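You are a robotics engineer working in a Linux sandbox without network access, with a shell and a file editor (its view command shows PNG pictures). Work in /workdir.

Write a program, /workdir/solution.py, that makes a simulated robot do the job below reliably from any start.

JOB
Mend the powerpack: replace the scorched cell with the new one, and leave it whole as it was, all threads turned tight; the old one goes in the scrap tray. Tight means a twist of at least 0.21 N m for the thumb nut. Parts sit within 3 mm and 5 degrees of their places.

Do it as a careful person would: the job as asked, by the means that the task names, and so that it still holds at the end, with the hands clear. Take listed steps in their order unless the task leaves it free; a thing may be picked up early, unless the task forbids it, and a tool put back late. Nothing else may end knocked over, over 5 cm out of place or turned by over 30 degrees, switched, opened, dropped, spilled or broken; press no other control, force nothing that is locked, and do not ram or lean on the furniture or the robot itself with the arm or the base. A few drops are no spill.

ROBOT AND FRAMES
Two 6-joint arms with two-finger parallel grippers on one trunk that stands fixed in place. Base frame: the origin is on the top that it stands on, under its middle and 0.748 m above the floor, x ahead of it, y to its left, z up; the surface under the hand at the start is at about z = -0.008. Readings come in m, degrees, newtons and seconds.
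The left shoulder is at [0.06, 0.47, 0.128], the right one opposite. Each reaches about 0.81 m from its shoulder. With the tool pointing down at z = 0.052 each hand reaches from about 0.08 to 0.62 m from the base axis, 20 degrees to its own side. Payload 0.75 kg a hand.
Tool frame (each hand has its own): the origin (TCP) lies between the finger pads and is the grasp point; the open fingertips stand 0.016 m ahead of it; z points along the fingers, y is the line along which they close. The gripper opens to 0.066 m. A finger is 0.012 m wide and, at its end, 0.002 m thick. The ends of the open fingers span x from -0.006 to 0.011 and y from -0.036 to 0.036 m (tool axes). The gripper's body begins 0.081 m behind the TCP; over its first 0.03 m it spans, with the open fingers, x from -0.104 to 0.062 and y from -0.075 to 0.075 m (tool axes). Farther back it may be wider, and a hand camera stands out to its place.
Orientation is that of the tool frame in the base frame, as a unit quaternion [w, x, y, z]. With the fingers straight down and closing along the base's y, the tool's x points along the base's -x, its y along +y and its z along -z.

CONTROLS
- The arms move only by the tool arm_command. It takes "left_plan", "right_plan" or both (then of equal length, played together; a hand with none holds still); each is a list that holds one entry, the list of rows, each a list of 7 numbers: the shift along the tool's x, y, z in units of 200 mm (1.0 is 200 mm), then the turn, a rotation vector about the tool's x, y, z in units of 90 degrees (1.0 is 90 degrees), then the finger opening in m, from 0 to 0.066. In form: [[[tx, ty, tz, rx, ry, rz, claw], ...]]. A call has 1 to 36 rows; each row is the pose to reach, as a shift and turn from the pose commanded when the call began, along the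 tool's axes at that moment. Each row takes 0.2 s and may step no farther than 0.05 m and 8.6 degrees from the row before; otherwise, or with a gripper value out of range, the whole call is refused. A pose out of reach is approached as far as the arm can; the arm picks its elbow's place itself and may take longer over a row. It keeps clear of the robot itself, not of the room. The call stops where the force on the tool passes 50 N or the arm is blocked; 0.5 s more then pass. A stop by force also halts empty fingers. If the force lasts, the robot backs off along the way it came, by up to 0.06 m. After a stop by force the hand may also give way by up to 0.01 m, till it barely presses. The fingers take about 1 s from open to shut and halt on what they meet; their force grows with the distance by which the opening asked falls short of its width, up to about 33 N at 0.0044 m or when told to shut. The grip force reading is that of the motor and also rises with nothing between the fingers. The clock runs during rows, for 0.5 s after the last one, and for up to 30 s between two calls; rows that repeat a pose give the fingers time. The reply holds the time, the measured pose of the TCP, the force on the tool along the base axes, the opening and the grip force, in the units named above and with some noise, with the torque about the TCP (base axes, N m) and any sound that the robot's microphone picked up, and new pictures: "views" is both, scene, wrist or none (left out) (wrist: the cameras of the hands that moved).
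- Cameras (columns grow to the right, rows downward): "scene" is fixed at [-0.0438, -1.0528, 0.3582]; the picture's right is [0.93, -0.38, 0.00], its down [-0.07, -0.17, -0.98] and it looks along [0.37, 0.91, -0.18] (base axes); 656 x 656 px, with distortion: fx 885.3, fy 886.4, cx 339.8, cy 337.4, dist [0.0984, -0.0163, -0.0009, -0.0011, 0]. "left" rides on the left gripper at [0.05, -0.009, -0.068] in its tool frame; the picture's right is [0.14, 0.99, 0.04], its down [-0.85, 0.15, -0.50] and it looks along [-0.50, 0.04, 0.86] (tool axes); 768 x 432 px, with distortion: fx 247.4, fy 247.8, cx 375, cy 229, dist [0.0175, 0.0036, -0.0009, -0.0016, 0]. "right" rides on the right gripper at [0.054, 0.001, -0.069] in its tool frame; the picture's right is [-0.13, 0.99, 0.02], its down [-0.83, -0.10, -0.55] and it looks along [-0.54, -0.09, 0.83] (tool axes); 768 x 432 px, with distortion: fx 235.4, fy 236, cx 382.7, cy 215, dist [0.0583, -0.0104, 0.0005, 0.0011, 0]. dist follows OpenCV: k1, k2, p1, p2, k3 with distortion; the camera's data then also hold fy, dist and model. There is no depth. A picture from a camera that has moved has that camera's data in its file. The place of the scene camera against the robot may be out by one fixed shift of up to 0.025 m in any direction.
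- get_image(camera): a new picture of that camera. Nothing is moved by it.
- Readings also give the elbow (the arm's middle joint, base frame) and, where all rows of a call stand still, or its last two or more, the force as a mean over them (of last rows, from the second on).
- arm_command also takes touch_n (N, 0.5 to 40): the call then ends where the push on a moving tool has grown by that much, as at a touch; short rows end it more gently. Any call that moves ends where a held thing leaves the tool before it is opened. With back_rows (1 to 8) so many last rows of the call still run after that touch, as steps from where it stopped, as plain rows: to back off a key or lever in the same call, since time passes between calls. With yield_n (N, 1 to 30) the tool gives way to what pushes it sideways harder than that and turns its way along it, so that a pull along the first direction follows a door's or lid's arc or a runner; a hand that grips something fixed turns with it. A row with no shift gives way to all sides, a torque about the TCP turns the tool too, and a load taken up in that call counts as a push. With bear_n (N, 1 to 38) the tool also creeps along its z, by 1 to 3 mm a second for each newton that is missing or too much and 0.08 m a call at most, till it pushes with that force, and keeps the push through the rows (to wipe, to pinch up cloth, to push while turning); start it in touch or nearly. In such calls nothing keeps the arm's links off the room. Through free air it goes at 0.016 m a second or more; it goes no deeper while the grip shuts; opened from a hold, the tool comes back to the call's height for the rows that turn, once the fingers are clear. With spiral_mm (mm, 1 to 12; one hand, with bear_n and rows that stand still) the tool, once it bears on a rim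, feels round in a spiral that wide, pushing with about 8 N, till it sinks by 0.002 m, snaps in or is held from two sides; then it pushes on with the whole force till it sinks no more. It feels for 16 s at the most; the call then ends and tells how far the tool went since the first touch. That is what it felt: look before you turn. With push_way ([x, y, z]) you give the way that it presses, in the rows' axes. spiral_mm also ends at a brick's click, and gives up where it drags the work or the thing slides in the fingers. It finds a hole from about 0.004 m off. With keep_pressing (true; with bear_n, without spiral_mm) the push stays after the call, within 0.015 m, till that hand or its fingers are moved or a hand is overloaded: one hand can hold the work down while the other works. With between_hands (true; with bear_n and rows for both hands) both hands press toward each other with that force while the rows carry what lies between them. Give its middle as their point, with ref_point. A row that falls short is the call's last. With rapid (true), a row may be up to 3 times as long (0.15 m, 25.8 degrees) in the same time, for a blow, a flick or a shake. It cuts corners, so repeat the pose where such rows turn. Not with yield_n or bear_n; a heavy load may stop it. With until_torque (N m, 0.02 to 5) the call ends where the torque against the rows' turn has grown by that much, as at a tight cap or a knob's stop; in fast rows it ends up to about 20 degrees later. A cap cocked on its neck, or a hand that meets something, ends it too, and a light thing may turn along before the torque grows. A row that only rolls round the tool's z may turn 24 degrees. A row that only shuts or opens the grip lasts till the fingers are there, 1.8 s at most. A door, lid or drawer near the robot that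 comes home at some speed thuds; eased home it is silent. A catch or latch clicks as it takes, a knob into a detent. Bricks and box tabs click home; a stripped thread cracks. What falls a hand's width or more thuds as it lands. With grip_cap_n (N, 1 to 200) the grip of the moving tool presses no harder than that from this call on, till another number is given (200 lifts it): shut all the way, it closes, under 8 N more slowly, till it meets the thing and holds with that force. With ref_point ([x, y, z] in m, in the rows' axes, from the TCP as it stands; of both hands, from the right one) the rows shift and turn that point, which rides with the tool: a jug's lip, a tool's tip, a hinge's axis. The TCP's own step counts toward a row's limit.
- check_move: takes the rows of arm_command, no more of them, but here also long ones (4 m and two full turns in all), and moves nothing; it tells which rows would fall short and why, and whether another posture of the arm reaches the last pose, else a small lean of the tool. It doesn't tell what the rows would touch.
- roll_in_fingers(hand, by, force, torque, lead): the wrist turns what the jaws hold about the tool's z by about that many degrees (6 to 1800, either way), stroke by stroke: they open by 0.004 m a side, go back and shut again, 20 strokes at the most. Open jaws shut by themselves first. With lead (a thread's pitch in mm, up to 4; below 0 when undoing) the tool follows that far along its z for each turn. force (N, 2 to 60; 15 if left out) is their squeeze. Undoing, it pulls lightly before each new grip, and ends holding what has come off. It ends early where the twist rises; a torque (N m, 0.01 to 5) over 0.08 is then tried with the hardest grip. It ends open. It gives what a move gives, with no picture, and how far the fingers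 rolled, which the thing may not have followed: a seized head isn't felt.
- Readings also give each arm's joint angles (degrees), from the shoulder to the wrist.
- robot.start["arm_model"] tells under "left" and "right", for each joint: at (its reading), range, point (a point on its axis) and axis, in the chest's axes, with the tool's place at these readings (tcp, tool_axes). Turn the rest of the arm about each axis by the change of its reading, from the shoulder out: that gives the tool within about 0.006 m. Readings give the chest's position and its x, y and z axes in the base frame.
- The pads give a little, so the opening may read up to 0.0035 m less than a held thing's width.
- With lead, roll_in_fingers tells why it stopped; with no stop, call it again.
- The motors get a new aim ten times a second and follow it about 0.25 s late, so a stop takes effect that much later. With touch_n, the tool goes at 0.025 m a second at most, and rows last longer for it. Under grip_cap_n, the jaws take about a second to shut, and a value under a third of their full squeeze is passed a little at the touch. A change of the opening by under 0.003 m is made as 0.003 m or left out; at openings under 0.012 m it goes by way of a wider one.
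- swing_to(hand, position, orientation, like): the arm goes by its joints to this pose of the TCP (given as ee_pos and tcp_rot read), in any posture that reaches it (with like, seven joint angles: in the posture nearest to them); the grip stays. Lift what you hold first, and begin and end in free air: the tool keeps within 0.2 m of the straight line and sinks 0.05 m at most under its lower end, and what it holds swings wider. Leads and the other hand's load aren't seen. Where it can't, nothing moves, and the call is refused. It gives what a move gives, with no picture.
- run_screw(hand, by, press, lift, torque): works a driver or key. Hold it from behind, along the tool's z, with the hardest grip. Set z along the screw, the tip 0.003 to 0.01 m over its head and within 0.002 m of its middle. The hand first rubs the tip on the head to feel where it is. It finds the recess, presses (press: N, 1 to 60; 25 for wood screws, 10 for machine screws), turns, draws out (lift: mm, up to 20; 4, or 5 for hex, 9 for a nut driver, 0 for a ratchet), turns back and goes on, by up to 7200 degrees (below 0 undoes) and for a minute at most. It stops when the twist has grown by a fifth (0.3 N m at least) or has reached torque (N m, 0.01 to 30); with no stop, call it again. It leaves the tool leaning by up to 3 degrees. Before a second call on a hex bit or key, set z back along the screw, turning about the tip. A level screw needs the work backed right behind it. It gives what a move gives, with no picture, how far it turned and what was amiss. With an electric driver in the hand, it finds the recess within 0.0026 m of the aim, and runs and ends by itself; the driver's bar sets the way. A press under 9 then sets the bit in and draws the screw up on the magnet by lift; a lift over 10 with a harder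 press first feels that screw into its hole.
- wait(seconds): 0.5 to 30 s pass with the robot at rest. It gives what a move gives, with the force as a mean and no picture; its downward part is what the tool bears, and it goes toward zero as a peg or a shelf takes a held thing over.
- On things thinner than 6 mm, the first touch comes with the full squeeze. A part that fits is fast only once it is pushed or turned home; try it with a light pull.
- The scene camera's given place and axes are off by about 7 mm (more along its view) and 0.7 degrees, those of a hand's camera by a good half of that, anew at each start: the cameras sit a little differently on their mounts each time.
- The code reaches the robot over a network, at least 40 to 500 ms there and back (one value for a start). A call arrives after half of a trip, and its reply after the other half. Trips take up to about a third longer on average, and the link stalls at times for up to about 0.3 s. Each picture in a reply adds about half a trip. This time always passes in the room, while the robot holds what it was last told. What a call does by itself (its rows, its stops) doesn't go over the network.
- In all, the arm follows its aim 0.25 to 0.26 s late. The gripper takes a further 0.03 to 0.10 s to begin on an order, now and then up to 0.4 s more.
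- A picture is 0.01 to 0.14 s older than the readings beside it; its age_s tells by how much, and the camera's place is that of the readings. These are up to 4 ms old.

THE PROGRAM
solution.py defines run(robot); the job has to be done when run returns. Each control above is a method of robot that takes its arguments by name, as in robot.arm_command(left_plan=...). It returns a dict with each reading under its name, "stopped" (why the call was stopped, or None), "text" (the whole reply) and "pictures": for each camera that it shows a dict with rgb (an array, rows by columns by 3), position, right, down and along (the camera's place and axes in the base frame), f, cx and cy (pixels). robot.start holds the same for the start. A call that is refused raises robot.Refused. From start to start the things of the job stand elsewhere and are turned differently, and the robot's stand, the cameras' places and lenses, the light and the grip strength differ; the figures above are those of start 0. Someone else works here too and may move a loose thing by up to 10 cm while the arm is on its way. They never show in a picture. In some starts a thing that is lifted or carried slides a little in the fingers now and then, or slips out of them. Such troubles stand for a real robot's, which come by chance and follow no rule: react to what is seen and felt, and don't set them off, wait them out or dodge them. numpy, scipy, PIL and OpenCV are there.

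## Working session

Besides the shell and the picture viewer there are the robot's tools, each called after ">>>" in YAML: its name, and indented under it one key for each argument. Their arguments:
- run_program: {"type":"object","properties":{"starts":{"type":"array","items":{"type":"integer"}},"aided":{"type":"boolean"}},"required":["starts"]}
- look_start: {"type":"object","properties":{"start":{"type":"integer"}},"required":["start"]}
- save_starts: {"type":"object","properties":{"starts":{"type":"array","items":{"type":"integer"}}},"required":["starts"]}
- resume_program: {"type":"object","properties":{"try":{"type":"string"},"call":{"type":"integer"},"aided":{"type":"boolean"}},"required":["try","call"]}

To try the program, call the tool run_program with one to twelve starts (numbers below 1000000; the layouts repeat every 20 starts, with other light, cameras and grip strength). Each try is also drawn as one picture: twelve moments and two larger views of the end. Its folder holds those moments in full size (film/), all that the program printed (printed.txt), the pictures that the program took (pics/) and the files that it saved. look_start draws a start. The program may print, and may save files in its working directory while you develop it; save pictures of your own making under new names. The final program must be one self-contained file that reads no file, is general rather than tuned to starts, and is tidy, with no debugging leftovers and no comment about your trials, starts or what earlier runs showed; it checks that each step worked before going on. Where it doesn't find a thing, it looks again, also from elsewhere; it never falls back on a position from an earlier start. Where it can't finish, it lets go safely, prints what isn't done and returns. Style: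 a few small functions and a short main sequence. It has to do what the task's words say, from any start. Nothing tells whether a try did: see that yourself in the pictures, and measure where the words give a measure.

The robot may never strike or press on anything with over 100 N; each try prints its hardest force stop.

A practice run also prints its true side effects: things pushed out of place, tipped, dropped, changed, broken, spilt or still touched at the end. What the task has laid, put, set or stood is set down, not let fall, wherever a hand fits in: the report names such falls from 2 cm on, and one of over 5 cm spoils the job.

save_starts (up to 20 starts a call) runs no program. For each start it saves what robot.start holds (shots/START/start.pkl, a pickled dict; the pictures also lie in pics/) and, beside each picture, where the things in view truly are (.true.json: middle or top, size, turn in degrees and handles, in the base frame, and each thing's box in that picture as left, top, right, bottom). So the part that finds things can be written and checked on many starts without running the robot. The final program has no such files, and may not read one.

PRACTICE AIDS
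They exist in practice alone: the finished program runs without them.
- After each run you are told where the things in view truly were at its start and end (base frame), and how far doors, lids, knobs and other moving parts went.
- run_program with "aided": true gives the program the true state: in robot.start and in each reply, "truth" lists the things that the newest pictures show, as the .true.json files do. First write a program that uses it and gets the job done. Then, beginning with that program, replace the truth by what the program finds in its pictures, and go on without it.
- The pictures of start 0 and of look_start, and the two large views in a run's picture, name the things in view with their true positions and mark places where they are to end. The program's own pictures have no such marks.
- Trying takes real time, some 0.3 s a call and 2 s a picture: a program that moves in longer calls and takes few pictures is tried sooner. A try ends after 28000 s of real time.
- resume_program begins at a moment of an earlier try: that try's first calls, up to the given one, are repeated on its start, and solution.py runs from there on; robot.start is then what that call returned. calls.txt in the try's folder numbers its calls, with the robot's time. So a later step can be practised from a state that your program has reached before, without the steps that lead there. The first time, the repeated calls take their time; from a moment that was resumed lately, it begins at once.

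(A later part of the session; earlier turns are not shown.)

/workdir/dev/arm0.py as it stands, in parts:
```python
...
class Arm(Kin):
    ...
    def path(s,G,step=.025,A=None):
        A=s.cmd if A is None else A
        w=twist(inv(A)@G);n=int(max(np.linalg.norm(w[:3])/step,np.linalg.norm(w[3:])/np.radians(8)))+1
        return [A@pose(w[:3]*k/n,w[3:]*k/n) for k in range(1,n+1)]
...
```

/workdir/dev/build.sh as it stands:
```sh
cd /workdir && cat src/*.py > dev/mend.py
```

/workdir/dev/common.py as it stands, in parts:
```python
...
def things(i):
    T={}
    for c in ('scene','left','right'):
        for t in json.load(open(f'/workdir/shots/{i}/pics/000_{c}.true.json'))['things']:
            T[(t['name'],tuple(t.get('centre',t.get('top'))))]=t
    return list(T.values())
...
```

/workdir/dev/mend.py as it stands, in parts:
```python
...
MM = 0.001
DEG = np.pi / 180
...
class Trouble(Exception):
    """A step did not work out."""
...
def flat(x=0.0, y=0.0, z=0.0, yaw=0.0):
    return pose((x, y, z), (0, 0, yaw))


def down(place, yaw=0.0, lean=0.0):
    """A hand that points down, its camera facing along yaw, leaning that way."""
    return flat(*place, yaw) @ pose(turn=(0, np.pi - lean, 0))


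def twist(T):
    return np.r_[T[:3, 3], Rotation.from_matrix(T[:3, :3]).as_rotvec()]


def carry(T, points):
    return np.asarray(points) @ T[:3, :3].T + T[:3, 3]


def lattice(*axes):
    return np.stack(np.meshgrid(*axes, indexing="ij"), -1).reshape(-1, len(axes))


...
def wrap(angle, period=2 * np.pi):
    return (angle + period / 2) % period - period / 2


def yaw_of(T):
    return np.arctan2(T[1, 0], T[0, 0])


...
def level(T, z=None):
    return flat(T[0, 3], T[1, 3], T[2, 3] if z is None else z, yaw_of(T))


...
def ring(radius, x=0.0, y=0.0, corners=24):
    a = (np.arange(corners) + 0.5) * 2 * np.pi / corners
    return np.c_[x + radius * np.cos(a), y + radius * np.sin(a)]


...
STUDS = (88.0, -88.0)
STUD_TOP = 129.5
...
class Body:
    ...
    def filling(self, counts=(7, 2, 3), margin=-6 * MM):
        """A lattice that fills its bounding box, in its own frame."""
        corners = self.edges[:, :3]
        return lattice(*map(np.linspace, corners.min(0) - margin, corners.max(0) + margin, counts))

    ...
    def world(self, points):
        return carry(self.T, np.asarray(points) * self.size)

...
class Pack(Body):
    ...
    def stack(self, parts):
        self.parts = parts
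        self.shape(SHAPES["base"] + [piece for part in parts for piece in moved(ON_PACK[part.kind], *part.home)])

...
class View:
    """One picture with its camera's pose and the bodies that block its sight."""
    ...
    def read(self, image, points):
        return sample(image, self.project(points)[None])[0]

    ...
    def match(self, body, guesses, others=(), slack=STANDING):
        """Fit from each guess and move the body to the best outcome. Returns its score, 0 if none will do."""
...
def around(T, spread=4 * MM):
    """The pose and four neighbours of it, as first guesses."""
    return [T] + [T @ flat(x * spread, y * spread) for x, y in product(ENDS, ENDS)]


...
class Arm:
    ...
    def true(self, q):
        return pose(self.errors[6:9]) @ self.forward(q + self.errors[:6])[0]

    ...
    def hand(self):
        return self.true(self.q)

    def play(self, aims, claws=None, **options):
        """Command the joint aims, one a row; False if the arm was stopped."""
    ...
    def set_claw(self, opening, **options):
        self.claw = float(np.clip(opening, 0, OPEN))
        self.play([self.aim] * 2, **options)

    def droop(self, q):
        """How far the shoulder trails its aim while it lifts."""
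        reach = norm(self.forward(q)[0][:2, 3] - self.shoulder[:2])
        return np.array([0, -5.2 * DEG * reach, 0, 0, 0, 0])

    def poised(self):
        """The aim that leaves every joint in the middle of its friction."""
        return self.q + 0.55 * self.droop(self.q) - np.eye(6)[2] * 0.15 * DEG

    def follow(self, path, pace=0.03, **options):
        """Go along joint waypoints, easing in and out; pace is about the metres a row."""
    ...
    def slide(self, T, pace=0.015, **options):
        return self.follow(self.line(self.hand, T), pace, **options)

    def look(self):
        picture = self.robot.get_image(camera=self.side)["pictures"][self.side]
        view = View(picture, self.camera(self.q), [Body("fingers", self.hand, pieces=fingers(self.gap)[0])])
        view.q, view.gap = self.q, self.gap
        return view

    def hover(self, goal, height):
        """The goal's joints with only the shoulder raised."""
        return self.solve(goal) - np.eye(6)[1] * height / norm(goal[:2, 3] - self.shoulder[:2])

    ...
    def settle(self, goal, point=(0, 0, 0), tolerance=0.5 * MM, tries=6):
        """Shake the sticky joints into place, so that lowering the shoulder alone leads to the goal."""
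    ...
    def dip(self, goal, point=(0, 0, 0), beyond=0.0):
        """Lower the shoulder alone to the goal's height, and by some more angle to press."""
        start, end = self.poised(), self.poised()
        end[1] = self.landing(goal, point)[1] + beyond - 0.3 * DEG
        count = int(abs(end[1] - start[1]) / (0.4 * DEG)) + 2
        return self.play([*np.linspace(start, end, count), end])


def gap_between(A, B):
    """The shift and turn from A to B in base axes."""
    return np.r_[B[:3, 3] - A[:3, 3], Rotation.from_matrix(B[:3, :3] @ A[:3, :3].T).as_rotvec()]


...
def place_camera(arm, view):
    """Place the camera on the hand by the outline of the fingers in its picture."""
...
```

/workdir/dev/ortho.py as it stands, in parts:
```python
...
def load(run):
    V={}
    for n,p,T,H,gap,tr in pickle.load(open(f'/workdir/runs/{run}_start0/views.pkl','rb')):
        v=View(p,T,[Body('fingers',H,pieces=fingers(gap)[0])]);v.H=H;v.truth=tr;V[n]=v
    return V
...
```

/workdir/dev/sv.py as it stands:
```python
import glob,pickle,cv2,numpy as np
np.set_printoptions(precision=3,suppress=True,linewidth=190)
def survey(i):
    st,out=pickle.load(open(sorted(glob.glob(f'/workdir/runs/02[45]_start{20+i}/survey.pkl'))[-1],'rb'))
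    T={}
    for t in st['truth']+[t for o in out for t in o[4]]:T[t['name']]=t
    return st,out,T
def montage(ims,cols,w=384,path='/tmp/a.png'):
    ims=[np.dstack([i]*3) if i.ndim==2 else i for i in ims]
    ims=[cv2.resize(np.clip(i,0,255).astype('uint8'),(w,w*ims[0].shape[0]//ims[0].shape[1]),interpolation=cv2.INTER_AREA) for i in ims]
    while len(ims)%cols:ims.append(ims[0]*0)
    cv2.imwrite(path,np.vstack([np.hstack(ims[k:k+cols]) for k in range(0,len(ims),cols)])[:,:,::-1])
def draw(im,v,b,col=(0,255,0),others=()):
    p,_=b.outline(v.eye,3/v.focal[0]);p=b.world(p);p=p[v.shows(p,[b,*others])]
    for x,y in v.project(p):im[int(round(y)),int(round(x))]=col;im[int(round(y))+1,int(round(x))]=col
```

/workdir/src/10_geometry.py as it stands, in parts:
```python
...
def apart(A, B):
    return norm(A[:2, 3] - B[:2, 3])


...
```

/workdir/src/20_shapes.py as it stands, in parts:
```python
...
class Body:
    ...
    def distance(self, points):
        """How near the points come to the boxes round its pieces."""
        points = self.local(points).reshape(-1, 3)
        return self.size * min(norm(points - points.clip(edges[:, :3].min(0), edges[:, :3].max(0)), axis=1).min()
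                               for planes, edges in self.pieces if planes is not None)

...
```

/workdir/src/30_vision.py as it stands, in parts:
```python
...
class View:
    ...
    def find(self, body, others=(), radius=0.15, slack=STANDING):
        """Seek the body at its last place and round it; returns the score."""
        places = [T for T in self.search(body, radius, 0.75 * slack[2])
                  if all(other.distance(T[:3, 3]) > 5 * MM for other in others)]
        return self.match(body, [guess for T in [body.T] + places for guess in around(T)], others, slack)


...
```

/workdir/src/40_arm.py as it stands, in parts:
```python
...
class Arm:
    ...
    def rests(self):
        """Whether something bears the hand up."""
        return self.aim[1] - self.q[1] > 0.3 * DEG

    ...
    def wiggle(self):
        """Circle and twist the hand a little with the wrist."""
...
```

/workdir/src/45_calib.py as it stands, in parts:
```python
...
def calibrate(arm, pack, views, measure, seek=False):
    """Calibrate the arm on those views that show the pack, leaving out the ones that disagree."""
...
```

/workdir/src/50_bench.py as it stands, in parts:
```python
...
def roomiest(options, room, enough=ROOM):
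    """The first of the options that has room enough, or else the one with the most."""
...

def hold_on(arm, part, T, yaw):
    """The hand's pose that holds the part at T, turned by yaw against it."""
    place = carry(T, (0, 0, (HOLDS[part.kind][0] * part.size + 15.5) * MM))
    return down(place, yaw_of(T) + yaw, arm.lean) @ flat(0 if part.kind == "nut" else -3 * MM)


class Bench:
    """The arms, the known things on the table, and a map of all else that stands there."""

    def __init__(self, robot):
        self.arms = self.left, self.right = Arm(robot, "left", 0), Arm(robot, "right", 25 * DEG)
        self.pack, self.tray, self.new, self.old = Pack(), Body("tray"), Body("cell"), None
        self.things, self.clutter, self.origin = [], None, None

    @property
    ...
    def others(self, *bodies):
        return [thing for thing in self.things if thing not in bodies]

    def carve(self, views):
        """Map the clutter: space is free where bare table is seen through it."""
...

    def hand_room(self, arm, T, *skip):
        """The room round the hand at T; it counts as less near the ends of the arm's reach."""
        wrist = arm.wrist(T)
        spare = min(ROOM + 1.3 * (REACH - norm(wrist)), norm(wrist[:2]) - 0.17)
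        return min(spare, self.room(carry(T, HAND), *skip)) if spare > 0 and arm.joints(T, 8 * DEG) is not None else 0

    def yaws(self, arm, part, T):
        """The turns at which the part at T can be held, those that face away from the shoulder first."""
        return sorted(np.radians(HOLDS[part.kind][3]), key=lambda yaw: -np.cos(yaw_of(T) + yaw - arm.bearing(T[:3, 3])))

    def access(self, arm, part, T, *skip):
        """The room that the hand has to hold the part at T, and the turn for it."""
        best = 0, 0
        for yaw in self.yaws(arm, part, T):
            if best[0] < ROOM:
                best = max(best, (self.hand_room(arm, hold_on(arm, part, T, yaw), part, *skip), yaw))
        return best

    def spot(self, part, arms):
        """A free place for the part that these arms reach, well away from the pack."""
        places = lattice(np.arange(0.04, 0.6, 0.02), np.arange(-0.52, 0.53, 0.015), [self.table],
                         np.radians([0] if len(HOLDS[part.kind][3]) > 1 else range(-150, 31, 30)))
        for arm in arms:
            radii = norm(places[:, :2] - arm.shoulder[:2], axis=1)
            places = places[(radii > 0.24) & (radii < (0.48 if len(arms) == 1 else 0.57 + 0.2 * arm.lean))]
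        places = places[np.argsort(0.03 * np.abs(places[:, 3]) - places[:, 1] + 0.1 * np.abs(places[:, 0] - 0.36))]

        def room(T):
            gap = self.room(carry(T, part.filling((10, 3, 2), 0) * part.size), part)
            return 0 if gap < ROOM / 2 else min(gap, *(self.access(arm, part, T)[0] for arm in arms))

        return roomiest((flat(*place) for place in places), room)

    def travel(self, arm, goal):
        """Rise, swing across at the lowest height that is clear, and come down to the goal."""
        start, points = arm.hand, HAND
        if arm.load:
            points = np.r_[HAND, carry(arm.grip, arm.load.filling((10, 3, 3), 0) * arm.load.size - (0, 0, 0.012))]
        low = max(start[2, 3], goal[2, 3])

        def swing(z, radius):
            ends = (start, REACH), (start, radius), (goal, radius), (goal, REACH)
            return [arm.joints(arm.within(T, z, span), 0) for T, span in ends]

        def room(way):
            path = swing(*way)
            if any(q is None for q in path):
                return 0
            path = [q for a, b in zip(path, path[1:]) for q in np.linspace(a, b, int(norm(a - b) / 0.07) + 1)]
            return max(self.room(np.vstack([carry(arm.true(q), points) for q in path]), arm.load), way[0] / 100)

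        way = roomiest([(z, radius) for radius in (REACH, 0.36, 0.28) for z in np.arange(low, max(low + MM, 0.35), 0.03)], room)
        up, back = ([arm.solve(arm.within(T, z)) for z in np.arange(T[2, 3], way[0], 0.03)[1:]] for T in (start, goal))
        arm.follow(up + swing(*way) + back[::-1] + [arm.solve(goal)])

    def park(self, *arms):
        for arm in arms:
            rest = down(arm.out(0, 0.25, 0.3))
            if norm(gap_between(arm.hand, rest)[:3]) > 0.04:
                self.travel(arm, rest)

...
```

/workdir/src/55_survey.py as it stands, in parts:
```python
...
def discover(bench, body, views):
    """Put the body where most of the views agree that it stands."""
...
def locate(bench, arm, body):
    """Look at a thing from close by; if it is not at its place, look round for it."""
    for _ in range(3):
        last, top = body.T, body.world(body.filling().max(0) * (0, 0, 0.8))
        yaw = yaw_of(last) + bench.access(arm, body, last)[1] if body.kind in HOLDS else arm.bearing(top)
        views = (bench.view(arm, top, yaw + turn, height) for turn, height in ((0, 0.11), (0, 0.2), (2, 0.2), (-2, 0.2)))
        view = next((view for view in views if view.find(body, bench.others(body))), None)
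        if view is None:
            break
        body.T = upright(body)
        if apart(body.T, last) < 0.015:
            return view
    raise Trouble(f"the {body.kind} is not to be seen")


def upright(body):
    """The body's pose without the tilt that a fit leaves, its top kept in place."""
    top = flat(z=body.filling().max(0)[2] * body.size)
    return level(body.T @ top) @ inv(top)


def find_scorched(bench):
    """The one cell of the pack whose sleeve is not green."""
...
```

```bash
cd /workdir && cat > dev/ed.py <<'E'
import glob
def sub(a,b):
    fs=[f for f in glob.glob('/workdir/src/*.py') if a in open(f).read()]
    assert len(fs)==1,(fs,a)
    s=open(fs[0]).read();assert s.count(a)==1,(fs,a,s.count(a));open(fs[0],'w').write(s.replace(a,b))
def cut(a,z,b):
    """replace from a up to (not including) z"""
    fs=[f for f in glob.glob('/workdir/src/*.py') if a in open(f).read()]
    assert len(fs)==1,(fs,a)
    s=open(fs[0]).read();assert s.count(a)==1,a;i=s.index(a);j=s.index(z,i+1) if z else len(s);open(fs[0],'w').write(s[:i]+b+s[j:])
E
cd dev && python - <<'E'
from ed import *
cut('def hold_on(','class Bench','''def least(gaps):
    """The least of the gaps, not looking past the first that is shut."""
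    smallest = np.inf
    for gap in gaps:
        smallest = min(smallest, gap)
        if gap < 2 * MM:
            break
    return smallest


def hold_on(arm, part, T):
    """The hand's pose that holds the part at T."""
    place = carry(T, (0, 0, (HOLDS[part.kind][0] * part.size + 15.5) * MM))
    return down(place, yaw_of(T), arm.lean) @ flat(0 if part.kind == "nut" else -3 * MM)


''')
cut('    def yaws(','    def spot(','''    def access(self, arm, part, T, *skip):
        """The hand's room to hold the part at T, and T turned for it, facing away from the shoulder if it can."""
        options = sorted((T @ flat(yaw=turn * DEG) for turn in HOLDS[part.kind][3]),
                         key=lambda option: -np.cos(yaw_of(option) - arm.bearing(T[:3, 3])))
        best = 0, options[0]
        for option in options:
            if best[0] < ROOM:
                gap = self.hand_room(arm, hold_on(arm, part, option), part, *skip)
                best = (gap, option) if gap > best[0] else best
        return best

''')
cut('''            gap = self.room(carry(T, part.filling((10''','    def travel(','''            return least(self.access(arm, part, T)[0] if arm else self.floor_room(part, T) for arm in (None, *arms))

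        return self.access(arms[0], part, roomiest((flat(*place) for place in places), room))[1]

''')
sub('''    def hand_room(''','''    def floor_room(self, thing, T):
        return self.room(carry(T, thing.filling((10, 3, 2), 0) * thing.size), thing)

    def hand_room(''')
sub('''        view.q, view.gap = self.q, self.gap
''','''        view.q, view.gap = self.q, self.gap
        if self.load:
            self.load.T = self.hand @ self.grip
''')
sub('yaw = yaw_of(last) + bench.access(arm, body, last)[1] if','yaw = yaw_of(bench.access(arm, body, last)[1]) if')
E
cd .. && cat > src/60_skills.py <<'E'
# ---------------------------------------------------------------- handling

IN_HAND = np.array([1.5 * MM, 3 * MM, 1.5 * MM, 1 * DEG, 1.5 * DEG, 2 * DEG])
IN_SEAT = np.array([2 * MM, 2 * MM, 1.5 * MM, 0.5 * DEG, 0.5 * DEG, 10 * DEG])
PECKS = MM * np.r_[[(0, 0)], ring(1.5, corners=6), ring(2.8, corners=9)]
TIGHT = 0.45


def holds(arm, part):
    return arm.claw == 0 and abs(arm.gap / MM + 1 - HOLDS[part.kind][1] * part.size) < 3.5


def grasp(bench, arm, part):
    """Come down on the part, after a last look, and shut the fingers on it."""
    last, pack = part.T, copy(bench.pack)
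    arm.claw = HOLDS[part.kind][2] * part.size * MM
    bench.travel(arm, arm.true(arm.hover(hold_on(arm, part, last), 0.042)))
    view = arm.look()
    if part in pack.parts:
        pack.stack([other for other in pack.parts if other is not part])
        shifts = lattice([0], [0], (0, 3 * MM, 6 * MM), (0, 0.26, -0.26))[:9 if part in pack.nuts else 1]
        view.match(part, [last @ flat(*shift) for shift in shifts], [pack], IN_SEAT)
    elif not view.find(part, bench.others(part)) or apart(part.T, last) > 0.012:
        raise Trouble(f"the {part.kind} has moved")
    part.T = upright(part)
    if len(HOLDS[part.kind][3]) > 1:
        part.T = flat(*part.T[:3, 3], yaw_of(last) + wrap(yaw_of(part.T) - yaw_of(last), np.pi / 4) * (part in pack.nuts))
    hold = hold_on(arm, part, part.T)
    arm.follow([arm.hover(hold, 0.034)])
    arm.settle(hold)
    arm.dip(hold)
    if arm.hand[2, 3] > hold[2, 3] + 7 * MM:
        raise Trouble(f"the fingers do not get round the {part.kind}")
    arm.set_claw(0)
    if not holds(arm, part):
        raise Trouble(f"the fingers missed the {part.kind}")


def check_load(arm):
    """Make sure that the load is in the fingers, and see how it sits there."""
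    if not holds(arm, arm.load):
        raise Trouble(f"the {arm.load.kind} has slipped out")
    view = arm.look()
    view.match(arm.load, around(arm.load.T, 2 * MM), slack=IN_HAND)
    arm.grip = inv(arm.hand) @ arm.load.T
    return view


def lift(bench, arm):
    """Raise the load slowly, and clear of the studs if it is over the pack."""
    T, pack = arm.hand @ arm.grip, bench.pack
    over = arm.load is not pack and pack.distance(level(T, bench.table)[:3, 3]) < 0.01
    rise = bench.table + (STUD_TOP * pack.size + 20 if over else 40) * MM - T[2, 3]
    if rise > 0 and over:
        arm.slide(flat(z=rise) @ arm.hand)
    elif rise > 0:
        arm.follow([arm.hover(arm.hand, rise)], 0.008)
    check_load(arm)


def set_down(arm, T, tolerance):
    """Lower the load till it rests, and let go if that is at T's height."""
    goal = T @ inv(arm.grip)
    for depth in np.arange(0, tolerance, 4 * MM):
        arm.dip(flat(z=-depth) @ goal, press=PRESS)
        if arm.rests():
            break
    if not arm.rests() or abs(arm.hand[2, 3] - goal[2, 3]) > tolerance:
        raise Trouble(f"the {arm.load.kind} does not come to rest where it should")
    arm.load.T = level(arm.hand @ arm.grip, T[2, 3])
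    let_go(arm)


def let_go(arm):
    part, arm.load = arm.load, None
    arm.set_claw(HOLDS[part.kind][2] * part.size * MM if part else max(arm.gap + 0.01, 0.036))


def lay(bench, arm, T):
    bench.travel(arm, arm.true(arm.hover(T @ inv(arm.grip), 0.04)))
    check_load(arm)
    arm.follow([arm.hover(T @ inv(arm.grip), 0.03)])
    set_down(arm, T, 0.012)


def at_seat(bench, part, way):
    """The part's pose in its seat, turned as the hand faces there: for a nut, ready to turn it that way."""
    T = bench.pack.seat(part)
    bearing = bench.left.bearing(T[:3, 3])
    roll = -way * 143 * DEG if part.kind == "nut" else wrap(yaw_of(T) + np.pi * (part.home[0] < 0) - bearing)
    return flat(*T[:3, 3], bearing + np.clip(roll, -167 * DEG, 167 * DEG))


def take(bench, arm, part):
    """Pick the part up, from the table or from the pack."""
    pack = bench.pack
    seated = part in pack.parts
    locate(bench, arm, pack if seated else part)
    room, part.T = (ROOM, at_seat(bench, part, 1)) if seated else bench.access(arm, part, part.T)
    if not room:
        raise Trouble(f"the {arm.side} hand cannot get at the {part.kind}")
    grasp(bench, arm, part)
    arm.grip = inv(arm.hand) @ part.T
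    if seated:
        if part in pack.nuts:
            unscrew(arm)
        pack.stack([other for other in pack.parts if other is not part])
        bench.things.append(part)
    arm.load = part
    lift(bench, arm)


def stroke(arm, way, shoulder, step, **stop):
    """Turn the nut as far as the wrist goes, with this aim for the shoulder."""
    start = arm.poised()
    start[1] = shoulder
    end = start + (way * 157.5 * DEG - start[5]) * ROLL
    arm.play([*np.linspace(start, end, int(norm(end - start) / step) + 2), end], **stop)


def regrip(arm, way):
    """Open, roll back by whole flats of the nut, and shut again."""
    start = arm.poised()
    flats = int((165 * DEG + way * start[5]) / (45 * DEG))
    back = [start - way * k * 22.5 * DEG * ROLL for k in range(2 * flats + 1)]
    arm.play([start] * 2 + back + back[-1:] * 2, [0, 0] + [arm.gap + 0.01] * (len(back) + 1) + [0])


def unscrew(arm):
    for count in range(10):
        if count:
            regrip(arm, 1)
        stroke(arm, 1, arm.q[1] + 0.8 * arm.droop(arm.q)[1], 23 * DEG)


def twist_home(arm):
    """Turn on in small steps; True once the nut bears a twist well over the one asked for."""
    for _ in range(min(10, int((172 * DEG + arm.q[5]) / (4 * DEG)))):
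        arm.play([arm.poised() - 4 * DEG * ROLL] * 3)
        if arm.reply[arm.side + "_wrist_torque"][2] > TIGHT:
            return True
    return False


def tighten(arm, lowest):
    """Screw the gripped nut down, the hand following it to that height, and let go."""
    for height in np.maximum(arm.hand[2, 3] - 0.9 * MM * np.arange(1, 15), lowest):
        try:
            shoulder = arm.q[1] + 0.3 * DEG if arm.hand[2, 3] > height else arm.poised()[1]
            stroke(arm, -1, shoulder, 15 * DEG, until_torque=0.3)
        except Stopped:
            if twist_home(arm):
                return let_go(arm)
        regrip(arm, -1)
    raise Trouble("the nut does not come tight")


def enter(arm, entry, bores):
    """Bring the load to where its bores meet their guides, and feel round till it sinks in."""
    for shift in PECKS:
        goal, point = flat(*shift) @ entry @ inv(arm.grip), carry(arm.grip, bores.mean(0))
        arm.follow([arm.hover(goal, 0.012)])
        arm.settle(goal, point)
        arm.dip(goal, point, PRESS)
        if len(bores) > 1 and arm.hand[2, 3] > goal[2, 3] - 5 * MM:
            arm.wiggle()
        check_load(arm)
        if (carry(entry, bores) - carry(arm.load.T, bores))[:, 2].min() > 3.2 * MM:
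            return
    raise Trouble(f"the {arm.load.kind} does not slip into place")


def aim_at_seat(bench, part):
    """Hold the load over its seat and return the seat's pose as it is seen from there."""
    arm, pack = bench.left, bench.pack
    over = flat(z=((STUD_TOP - part.home[1]) * pack.size + 28) * MM)
    bench.travel(arm, over @ at_seat(bench, part, -1) @ inv(arm.grip))
    view = check_load(arm)
    if part not in pack.layers:
        view.match(pack, around(pack.T, 3 * MM), [part])
        pack.T = upright(pack)
    return at_seat(bench, part, -1)


def mount(bench, part):
    """Fetch the part and slip it into its seat; a nut is left in the fingers, at the start of its thread."""
    arm, pack = bench.left, bench.pack
    locate(bench, arm, pack)
    take(bench, arm, part)
    seat = aim_at_seat(bench, part)
    depth, guide = 96 * (part.kind == "hood"), 27.5 if part.kind == "cell" else STUD_TOP
    bores = np.array([(x, 0, depth) for x in (STUDS if part in pack.layers else [0])]) * MM * pack.size
    entry = flat(z=(guide - depth - part.home[1]) * MM * pack.size) @ seat
    if part.kind in ("hood", "cell"):
        arm.settle(level(seat, arm.load.T[2, 3] - 5 * MM) @ inv(arm.grip), arm.grip[:3, 3])
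        arm.slide(flat(z=0.02) @ entry @ inv(arm.grip))
    enter(arm, entry, bores)
    if part not in pack.nuts:
        arm.slide(flat(z=8 * MM) @ seat @ inv(arm.grip))
        set_down(arm, seat, 4.5 * MM)
    arm.load = None
    bench.things.remove(part)
    pack.stack(pack.parts + [part])


def free_hand(bench, arm):
    """After a mishap, lay aside what the hand still holds, or see where its load has got to."""
    part, pack = arm.load, bench.pack
    if part and holds(arm, part):
        lift(bench, arm)
        return lay(bench, arm, bench.origin if part is pack else bench.spot(part, [arm]))
    if arm.claw == 0:
        let_go(arm)
    if part:
        part.T = level(arm.hand @ arm.grip, bench.table)
        if part.home and apart(part.T, pack.seat(part)) < 0.008:
            bench.things.remove(part)
            pack.stack(pack.parts + [part])
        else:
            locate(bench, arm, part)


E
cat > src/70_job.py <<'E'
# ---------------------------------------------------------------- the job

def work_place(bench):
    """The nearest place for the pack where the left hand has room to work on all of it."""
    arm, pack, ghost = bench.left, bench.pack, copy(bench)
    ghost.pack = copy(pack)
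    reaches = [(pack.layers[3], 0, 0.17), (pack.layers[0], 0, 0), *product(pack.cells[::5], [0], (0.15, 0)),
               *product(pack.nuts, [0], [0.06]), *product(pack.nuts, np.linspace(-1, 1, 7), [0])]

    def room(T):
        ghost.pack.T = T
        hands = (flat(z=z) @ hold_on(arm, part, at_seat(ghost, part, way)) for part, way, z in reaches)
        return min(bench.floor_room(pack, T), least(bench.hand_room(arm, hand, pack) for hand in hands))

    shifts = lattice(0.02 * np.arange(-6, 7), 0.02 * np.arange(-4, 10), [0], 15 * DEG * np.arange(-4, 5))
    shifts = shifts[np.argsort(norm(shifts * (1, 1, 1, 0.08), axis=1))]
    return roomiest((flat(x, y) @ pack.T @ flat(yaw=turn) for x, y, _, turn in shifts), room)


def bring_pack_into_reach(bench):
    place = work_place(bench)
    if norm(gap_between(place, bench.pack.T)) > 0.01:
        take(bench, bench.left, bench.pack)
        lay(bench, bench.left, place)


def put_pack_back(bench):
    if bench.staged:
        take(bench, bench.left, bench.pack)
        lay(bench, bench.left, bench.origin)


def take_off(bench, part, *helpers):
    if part in bench.pack.parts:
        place = bench.spot(part, [bench.left, *helpers])
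        take(bench, bench.left, part)
        lay(bench, bench.left, place)


def scrap_old_cell(bench):
    def in_tray(arm):
        places = (bench.access(arm, old, bench.tray.T @ flat(x, 0, 3 * MM), bench.tray) for x in (0, 0.025, -0.025))
        return max(places, key=lambda place: min(place[0], ROOM))

    old = bench.old = bench.old or find_scorched(bench)
    old.kind = "old cell"
    arm = max(bench.arms, key=lambda arm: min(in_tray(arm)[0], ROOM))
    if arm is bench.right:
        take_off(bench, old, arm)
    take(bench, arm, old)
    locate(bench, arm, bench.tray)
    lay(bench, arm, in_tray(arm)[1])
    locate(bench, arm, bench.tray)
    if bench.tray.distance(old.world((0, 0, 0.01))):
        raise Trouble("the old cell is not in the tray")


def fit_new_cell(bench):
    new = bench.new
    new.home = bench.old.home
    arm = max(bench.arms, key=lambda arm: min(bench.access(arm, new, new.T)[0], ROOM / 2))
    if new in bench.things and arm is bench.right:
        take(bench, arm, new)
        lay(bench, arm, bench.spot(new, bench.arms[::-1]))
    put_on(bench, new)


def put_on(bench, part):
    arm, pack = bench.left, bench.pack
    if part not in pack.parts:
        mount(bench, part)
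    if part in pack.nuts:
        if not holds(arm, part):
            locate(bench, arm, pack)
            part.T = at_seat(bench, part, -1)
            grasp(bench, arm, part)
        tighten(arm, hold_on(arm, part, pack.seat(part))[2, 3])


def clear_hands(bench):
    locate(bench, bench.left, bench.pack)
    bench.park(*bench.arms)


def attempt(bench, step, *parts):
    """Do a step, beginning it anew after a mishap; True once it has worked."""
    for _ in range(5):
        try:
            for arm in bench.arms:
                free_hand(bench, arm)
            step(bench, *parts)
            return True
        except (Trouble, bench.left.robot.Refused) as trouble:
            print(f"{title(step, *parts)}: {trouble}")
    return False


def title(step, *parts):
    return " ".join(step.__name__.split("_") + [part.kind for part in parts])


def run(robot):
    bench = Bench(robot)
    nuts, layers = bench.pack.nuts, bench.pack.layers
    steps = [(survey,), (bring_pack_into_reach,),
             *[(take_off, part) for part in nuts + layers[::-1]],
             (scrap_old_cell,), (fit_new_cell,),
             *[(put_on, part) for part in layers + nuts[::-1]],
             (put_pack_back,), (clear_hands,)]
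    while steps and attempt(bench, *steps[0]):
        del steps[0]
    if steps:
        print("Not done:", ", ".join(title(*step) for step in steps))
E
cd dev && python - <<'E'
from ed import *
sub('''        lay(bench, bench.left, place)


def put_pack_back''','''        bench.staged = True
        lay(bench, bench.left, place)


def put_pack_back''')
sub('self.things, self.clutter, self.origin = [], None, None','self.things, self.clutter, self.origin, self.staged = [], None, None, False')
E
cd .. && sh dev/build.sh && cat > solution.py <<'E'
import sys; sys.path.insert(0,'/workdir/dev')
import tracing
def run(robot): tracing.run(robot,stop=1)
E
cat > dev/t5.py <<'E'
# offline check of calibrate/discover/carve on the old surveys
from sv import *
from mend import *
import time,sys,types
for i in map(int,sys.argv[1:]):
    st,out,T=survey(i);B=Bench(types.SimpleNamespace(start=st));V={'left':[],'right':[]};t0=time.time()
    for side,q,gap,pic,_ in out:v=View(pic);v.q,v.gap=q,gap;V[side].append(v)
    p=B.pack;p.T=flat(.3,.05);B.things=[p]
    try:
        for a in B.arms:
            m=a.mount;place_camera(a,V[a.side]);print(i,a.side,(a.mount-m)[:3,3]/MM,end=' ')
            for s in(True,False):calibrate(a,p,V[a.side],a is B.left,s)
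            print(a.errors[:6]/DEG,time.time()-t0)
        W=[a.place(v) for a in B.arms for v in V[a.side]];B.new.size=p.size
        for b in(B.tray,B.new):discover(B,b,W);print(b.kind,b.T[:2,3],T['cell' if b is B.new else 'scrap tray']['centre'],time.time()-t0)
        B.carve(W);print(twist(work_place(B)),twist(p.T),time.time()-t0)
    except Trouble as e:print(e)
E
cd dev && python t5.py 0 6 11
```

```text
Traceback (most recent call last):
  File "/workdir/dev/t5.py", line 6, in <module>
    st,out,T=survey(i);B=Bench(types.SimpleNamespace(start=st));V={'left':[],'right':[]};t0=time.time()
             ~~~~~~^^^
  File "/workdir/dev/mend.py", line 913, in survey
    left, right, pack = bench.left, bench.right, bench.pack
                        ^^^^^^^^^^
AttributeError: 'int' object has no attribute 'left'
```

```bash
cd /workdir/dev && sed -i 's/^import time,sys,types/import time,sys,types,sv/; s/=survey(i)/=sv.survey(i)/' t5.py && python t5.py 0 6 11 17
```

```text
0 left [ 2.25   0.022 -1.921] [-0.003 -0.068 -0.437  2.059 -1.642  0.377] 5.17912745475769
0 right [ 1.927  0.098 -4.38 ] [ 0.855 -0.469 -0.392  1.197 -0.15   2.393] 8.396039962768555
tray [ 0.508 -0.17 ] [0.503, -0.176, 0.006] 10.514588832855225
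cell [ 0.41  -0.044] [0.404, -0.053, 0.024] 11.94010877609253
[ 0.341  0.137 -0.001  0.     0.    -1.371] [ 0.361  0.117 -0.001  0.     0.    -1.371] 12.403599500656128
6 left [-2.134 -3.447 -2.776] [ 0.001  0.236  0.216 -1.45   0.779  0.971] 6.811681270599365
6 right [ 0.01   1.108 -1.066] [-1.209  0.027 -0.053  2.519  0.271 -2.103] 12.094146251678467
tray [ 0.186 -0.067] [0.184, -0.071, 0.012] 14.512734413146973
cell [ 0.061 -0.052] [0.061, -0.053, 0.03] 16.305974006652832
[ 0.225  0.14  -0.     0.     0.    -1.556] [ 0.205  0.1   -0.     0.     0.    -0.509] 24.698079109191895
11 left [ 3.982 -2.826  3.893] [-0.008 -0.252 -0.571  1.489  0.011 -0.84 ] 5.965516805648804
11 right [ 1.722  0.697 -2.788] the right camera does not see the pack
17 left [-1.625  2.001 -1.47 ] the left camera does not see the pack
```

```bash
cd /workdir/dev && cat > t6.py <<'E'
from sv import *
from mend import *
import time,sys,types,sv,mend
adj=mend.adjust
def a2(a,p,s,m):
    r=adj(a,p,s,m);print('  ',r,p.size,twist(p.T),a.errors[:6]/DEG);return r
mend.adjust=a2
ims=[];mt=View.match
def m2(v,b,*a):
    s=mt(v,b,*a);im=v.picture['rgb'].copy();print(round(s,2),twist(b.T))
    if s:draw(im,v,b);ims.append(im)
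    return s
View.match=m2
for i in map(int,sys.argv[1:]):
    st,out,T=sv.survey(i);B=Bench(types.SimpleNamespace(start=st));V={'left':[],'right':[]};t0=time.time();print(T['powerpack base'])
    for side,q,gap,pic,_ in out:v=View(pic);v.q,v.gap=q,gap;V[side].append(v)
    p=B.pack;p.T=flat(.3,.05);B.things=[p]
    try:
        for a in B.arms:
            place_camera(a,V[a.side])
            for s in(True,):calibrate(a,p,V[a.side],a is B.left,s)
    except Trouble as e:print(e)
montage(ims,3,640)
E
python t6.py 11 17
```

```text
{'name': 'powerpack base', 'centre': [0.173, 0.128, 0.054], 'size': [0.209, 0.068, 0.123], 'yaw': -126.0, 'tilt': 0, 'foot_top_z': [-0.008, 0.115]}
0.0 [0.3  0.05 0.   0.   0.   0.  ]
0.63 [ 0.176  0.134 -0.022  0.04  -0.05   0.944]
0.54 [ 0.169  0.123 -0.03   0.016 -0.015  0.937]
0.62 [ 0.175  0.127 -0.032  0.01  -0.033  0.94 ]
0.79 [ 0.179  0.129 -0.028  0.009 -0.022  0.941]
   [8.163 2.098 2.868 1.065] 0.976635764091764 [ 0.172  0.122 -0.012  0.     0.     0.928] [-0.028 -0.224 -0.961  0.922  0.202 -0.501]
   [1.504 1.934 0.446] 0.9592177142760346 [ 0.171  0.124 -0.006  0.     0.     0.923] [-0.002 -0.352 -0.633  1.111  0.119 -0.69 ]
0.0 [ 0.171  0.124 -0.006  0.     0.     0.923]
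0.0 [ 0.171  0.124 -0.006  0.     0.     0.923]
0.0 [ 0.171  0.124 -0.006  0.     0.     0.923]
0.0 [ 0.171  0.124 -0.006  0.     0.     0.923]
0.63 [ 0.173  0.136 -0.011  0.028  0.008  0.903]
the right camera does not see the pack
{'name': 'powerpack base', 'centre': [0.316, -0.011, 0.06], 'size': [0.237, 0.078, 0.14], 'yaw': -98.0, 'tilt': 0, 'foot_top_z': [-0.01, 0.13]}
0.0 [0.3  0.05 0.   0.   0.   0.  ]
0.0 [0.3  0.05 0.   0.   0.   0.  ]
0.57 [ 0.326 -0.003  0.016 -0.027 -0.     1.449]
0.0 [0.3  0.05 0.   0.   0.   0.  ]
0.0 [0.3  0.05 0.   0.   0.   0.  ]
the left camera does not see the pack
```

View /tmp/a.png

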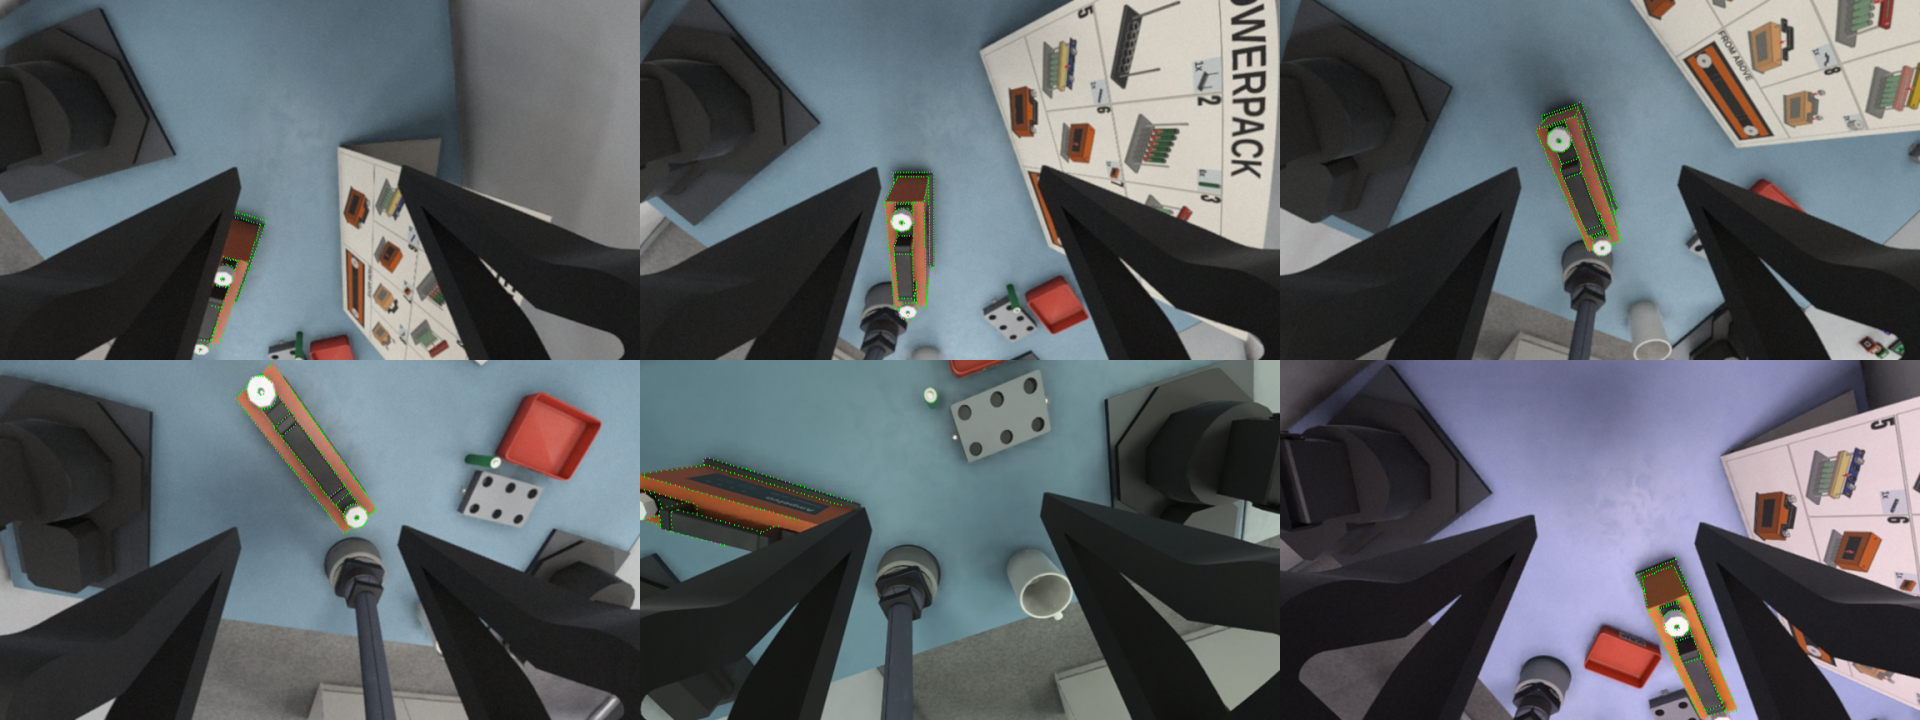

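```bash
cd /workdir && sed -i 's/stop=1/stop=3/' solution.py
```

```text
(no output)
```

>>> run_program:
  starts: [17,11]
  aided: true

```text
start 17: the program ran to its end; ended at 198 s after 76 calls; force stops 4, the hardest at 50 N; side effects: pack handle is still touched; picture: runs/026_start17/film.png
truly, at the start (base frame, m): powerpack base middle [0.316, -0.011, 0.06], turned -98.0 degrees; cell middle [0.073, -0.294, 0.025], turned 7.0 degrees; pack hood middle [0.316, -0.011, 0.054], turned -98.0 degrees; carrying handle middle [0.316, -0.011, 0.126], turned -98.0 degrees; thumb nut middle [0.328, 0.083, 0.127], turned 132.0 degrees; thumb nut middle [0.303, -0.104, 0.125], turned -98.0 degrees; pack scrap top [0.177, -0.03, -0.006], turned 123.0 degrees; scrap tray middle [0.177, -0.03, 0.005], turned 123.0 degrees; leaflet middle [0.579, -0.003, 0.121], turned -96.0 degrees; mug middle [-0.016, -0.24, 0.038], turned 174.0 degrees
truly, at the end (base frame, m): powerpack base middle [0.316, -0.01, 0.06], turned -98.0 degrees; cell middle [0.073, -0.294, 0.025], turned 7.0 degrees; pack hood middle [0.316, -0.01, 0.054], turned -98.0 degrees; carrying handle middle [0.315, -0.011, 0.126], turned -97.0 degrees; thumb nut middle [0.328, 0.083, 0.127], turned 132.0 degrees; thumb nut middle [0.303, -0.104, 0.125], turned -98.0 degrees; pack scrap top [0.177, -0.03, -0.006], turned 123.0 degrees; scrap tray middle [0.177, -0.03, 0.005], turned 123.0 degrees; leaflet middle [0.579, -0.003, 0.121], turned -96.0 degrees; mug middle [-0.016, -0.24, 0.038], turned 174.0 degrees
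bring pack into reach: stopped in row 7 (left hand): the force on the tool passed its limit at 50 N (the readings are from after the stop); the commanded pose is now the measured one
bring pack into reach: stopped in row 7 (left hand): the arm was blocked; the commanded pose is now the measured one
bring pack into reach: stopped in row 5 (left hand): the force on the tool passed its limit at 50 N (the readings are from after the stop); the commanded pose is now the measured one
bring pack into reach: stopped in row 7 (left hand): the force on the tool passed its limit at 50 N (the readings are from after the stop); the commanded pose is now the measured one
bring pack into reach: stopped in row 6 (left hand): the force on the tool passed its limit at 50 N (the readings are from after the stop); the commanded pose is now the measured one
Not done: bring pack into reach, take off nut, take off nut, take off handle, take off hood, take off board, take off pad, take off bar, scrap old cell, fit new cell, put on bar, put on pad, put on board, put on hood, put on handle, put on nut, put on nut, put pack back, clear hands

start 11: the program ran to its end; ended at 325 s after 116 calls; force stops 0; side effects: none; picture: runs/026_start11/film.png
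truly, at the start (base frame, m): powerpack base middle [0.173, 0.128, 0.054], turned -126.0 degrees; cell middle [0.236, -0.13, 0.023], turned 9.0 degrees; pack hood middle [0.173, 0.128, 0.049], turned -126.0 degrees; carrying handle middle [0.173, 0.128, 0.112], turned -126.0 degrees; thumb nut middle [0.223, 0.195, 0.113], turned 4.0 degrees; thumb nut middle [0.124, 0.061, 0.111], turned -126.0 degrees; pack scrap top [0.299, -0.233, -0.004], turned -91.0 degrees; scrap tray middle [0.299, -0.233, 0.007], turned -91.0 degrees; leaflet middle [0.484, 0.096, 0.116], turned -101.0 degrees
truly, at the end (base frame, m): powerpack base middle [0.207, 0.138, 0.054], turned -113.0 degrees; cell middle [0.236, -0.13, 0.023], turned 9.0 degrees; pack hood middle [0.207, 0.137, 0.049], turned -113.0 degrees; carrying handle middle [0.208, 0.137, 0.112], turned -113.0 degrees; thumb nut middle [0.24, 0.215, 0.113], turned 17.0 degrees; thumb nut middle [0.359, 0.522, 0.0], turned 67.0 degrees; pack scrap top [0.299, -0.233, -0.004], turned -91.0 degrees; scrap tray middle [0.299, -0.233, 0.007], turned -91.0 degrees; leaflet middle [0.484, 0.096, 0.116], turned -101.0 degrees
```

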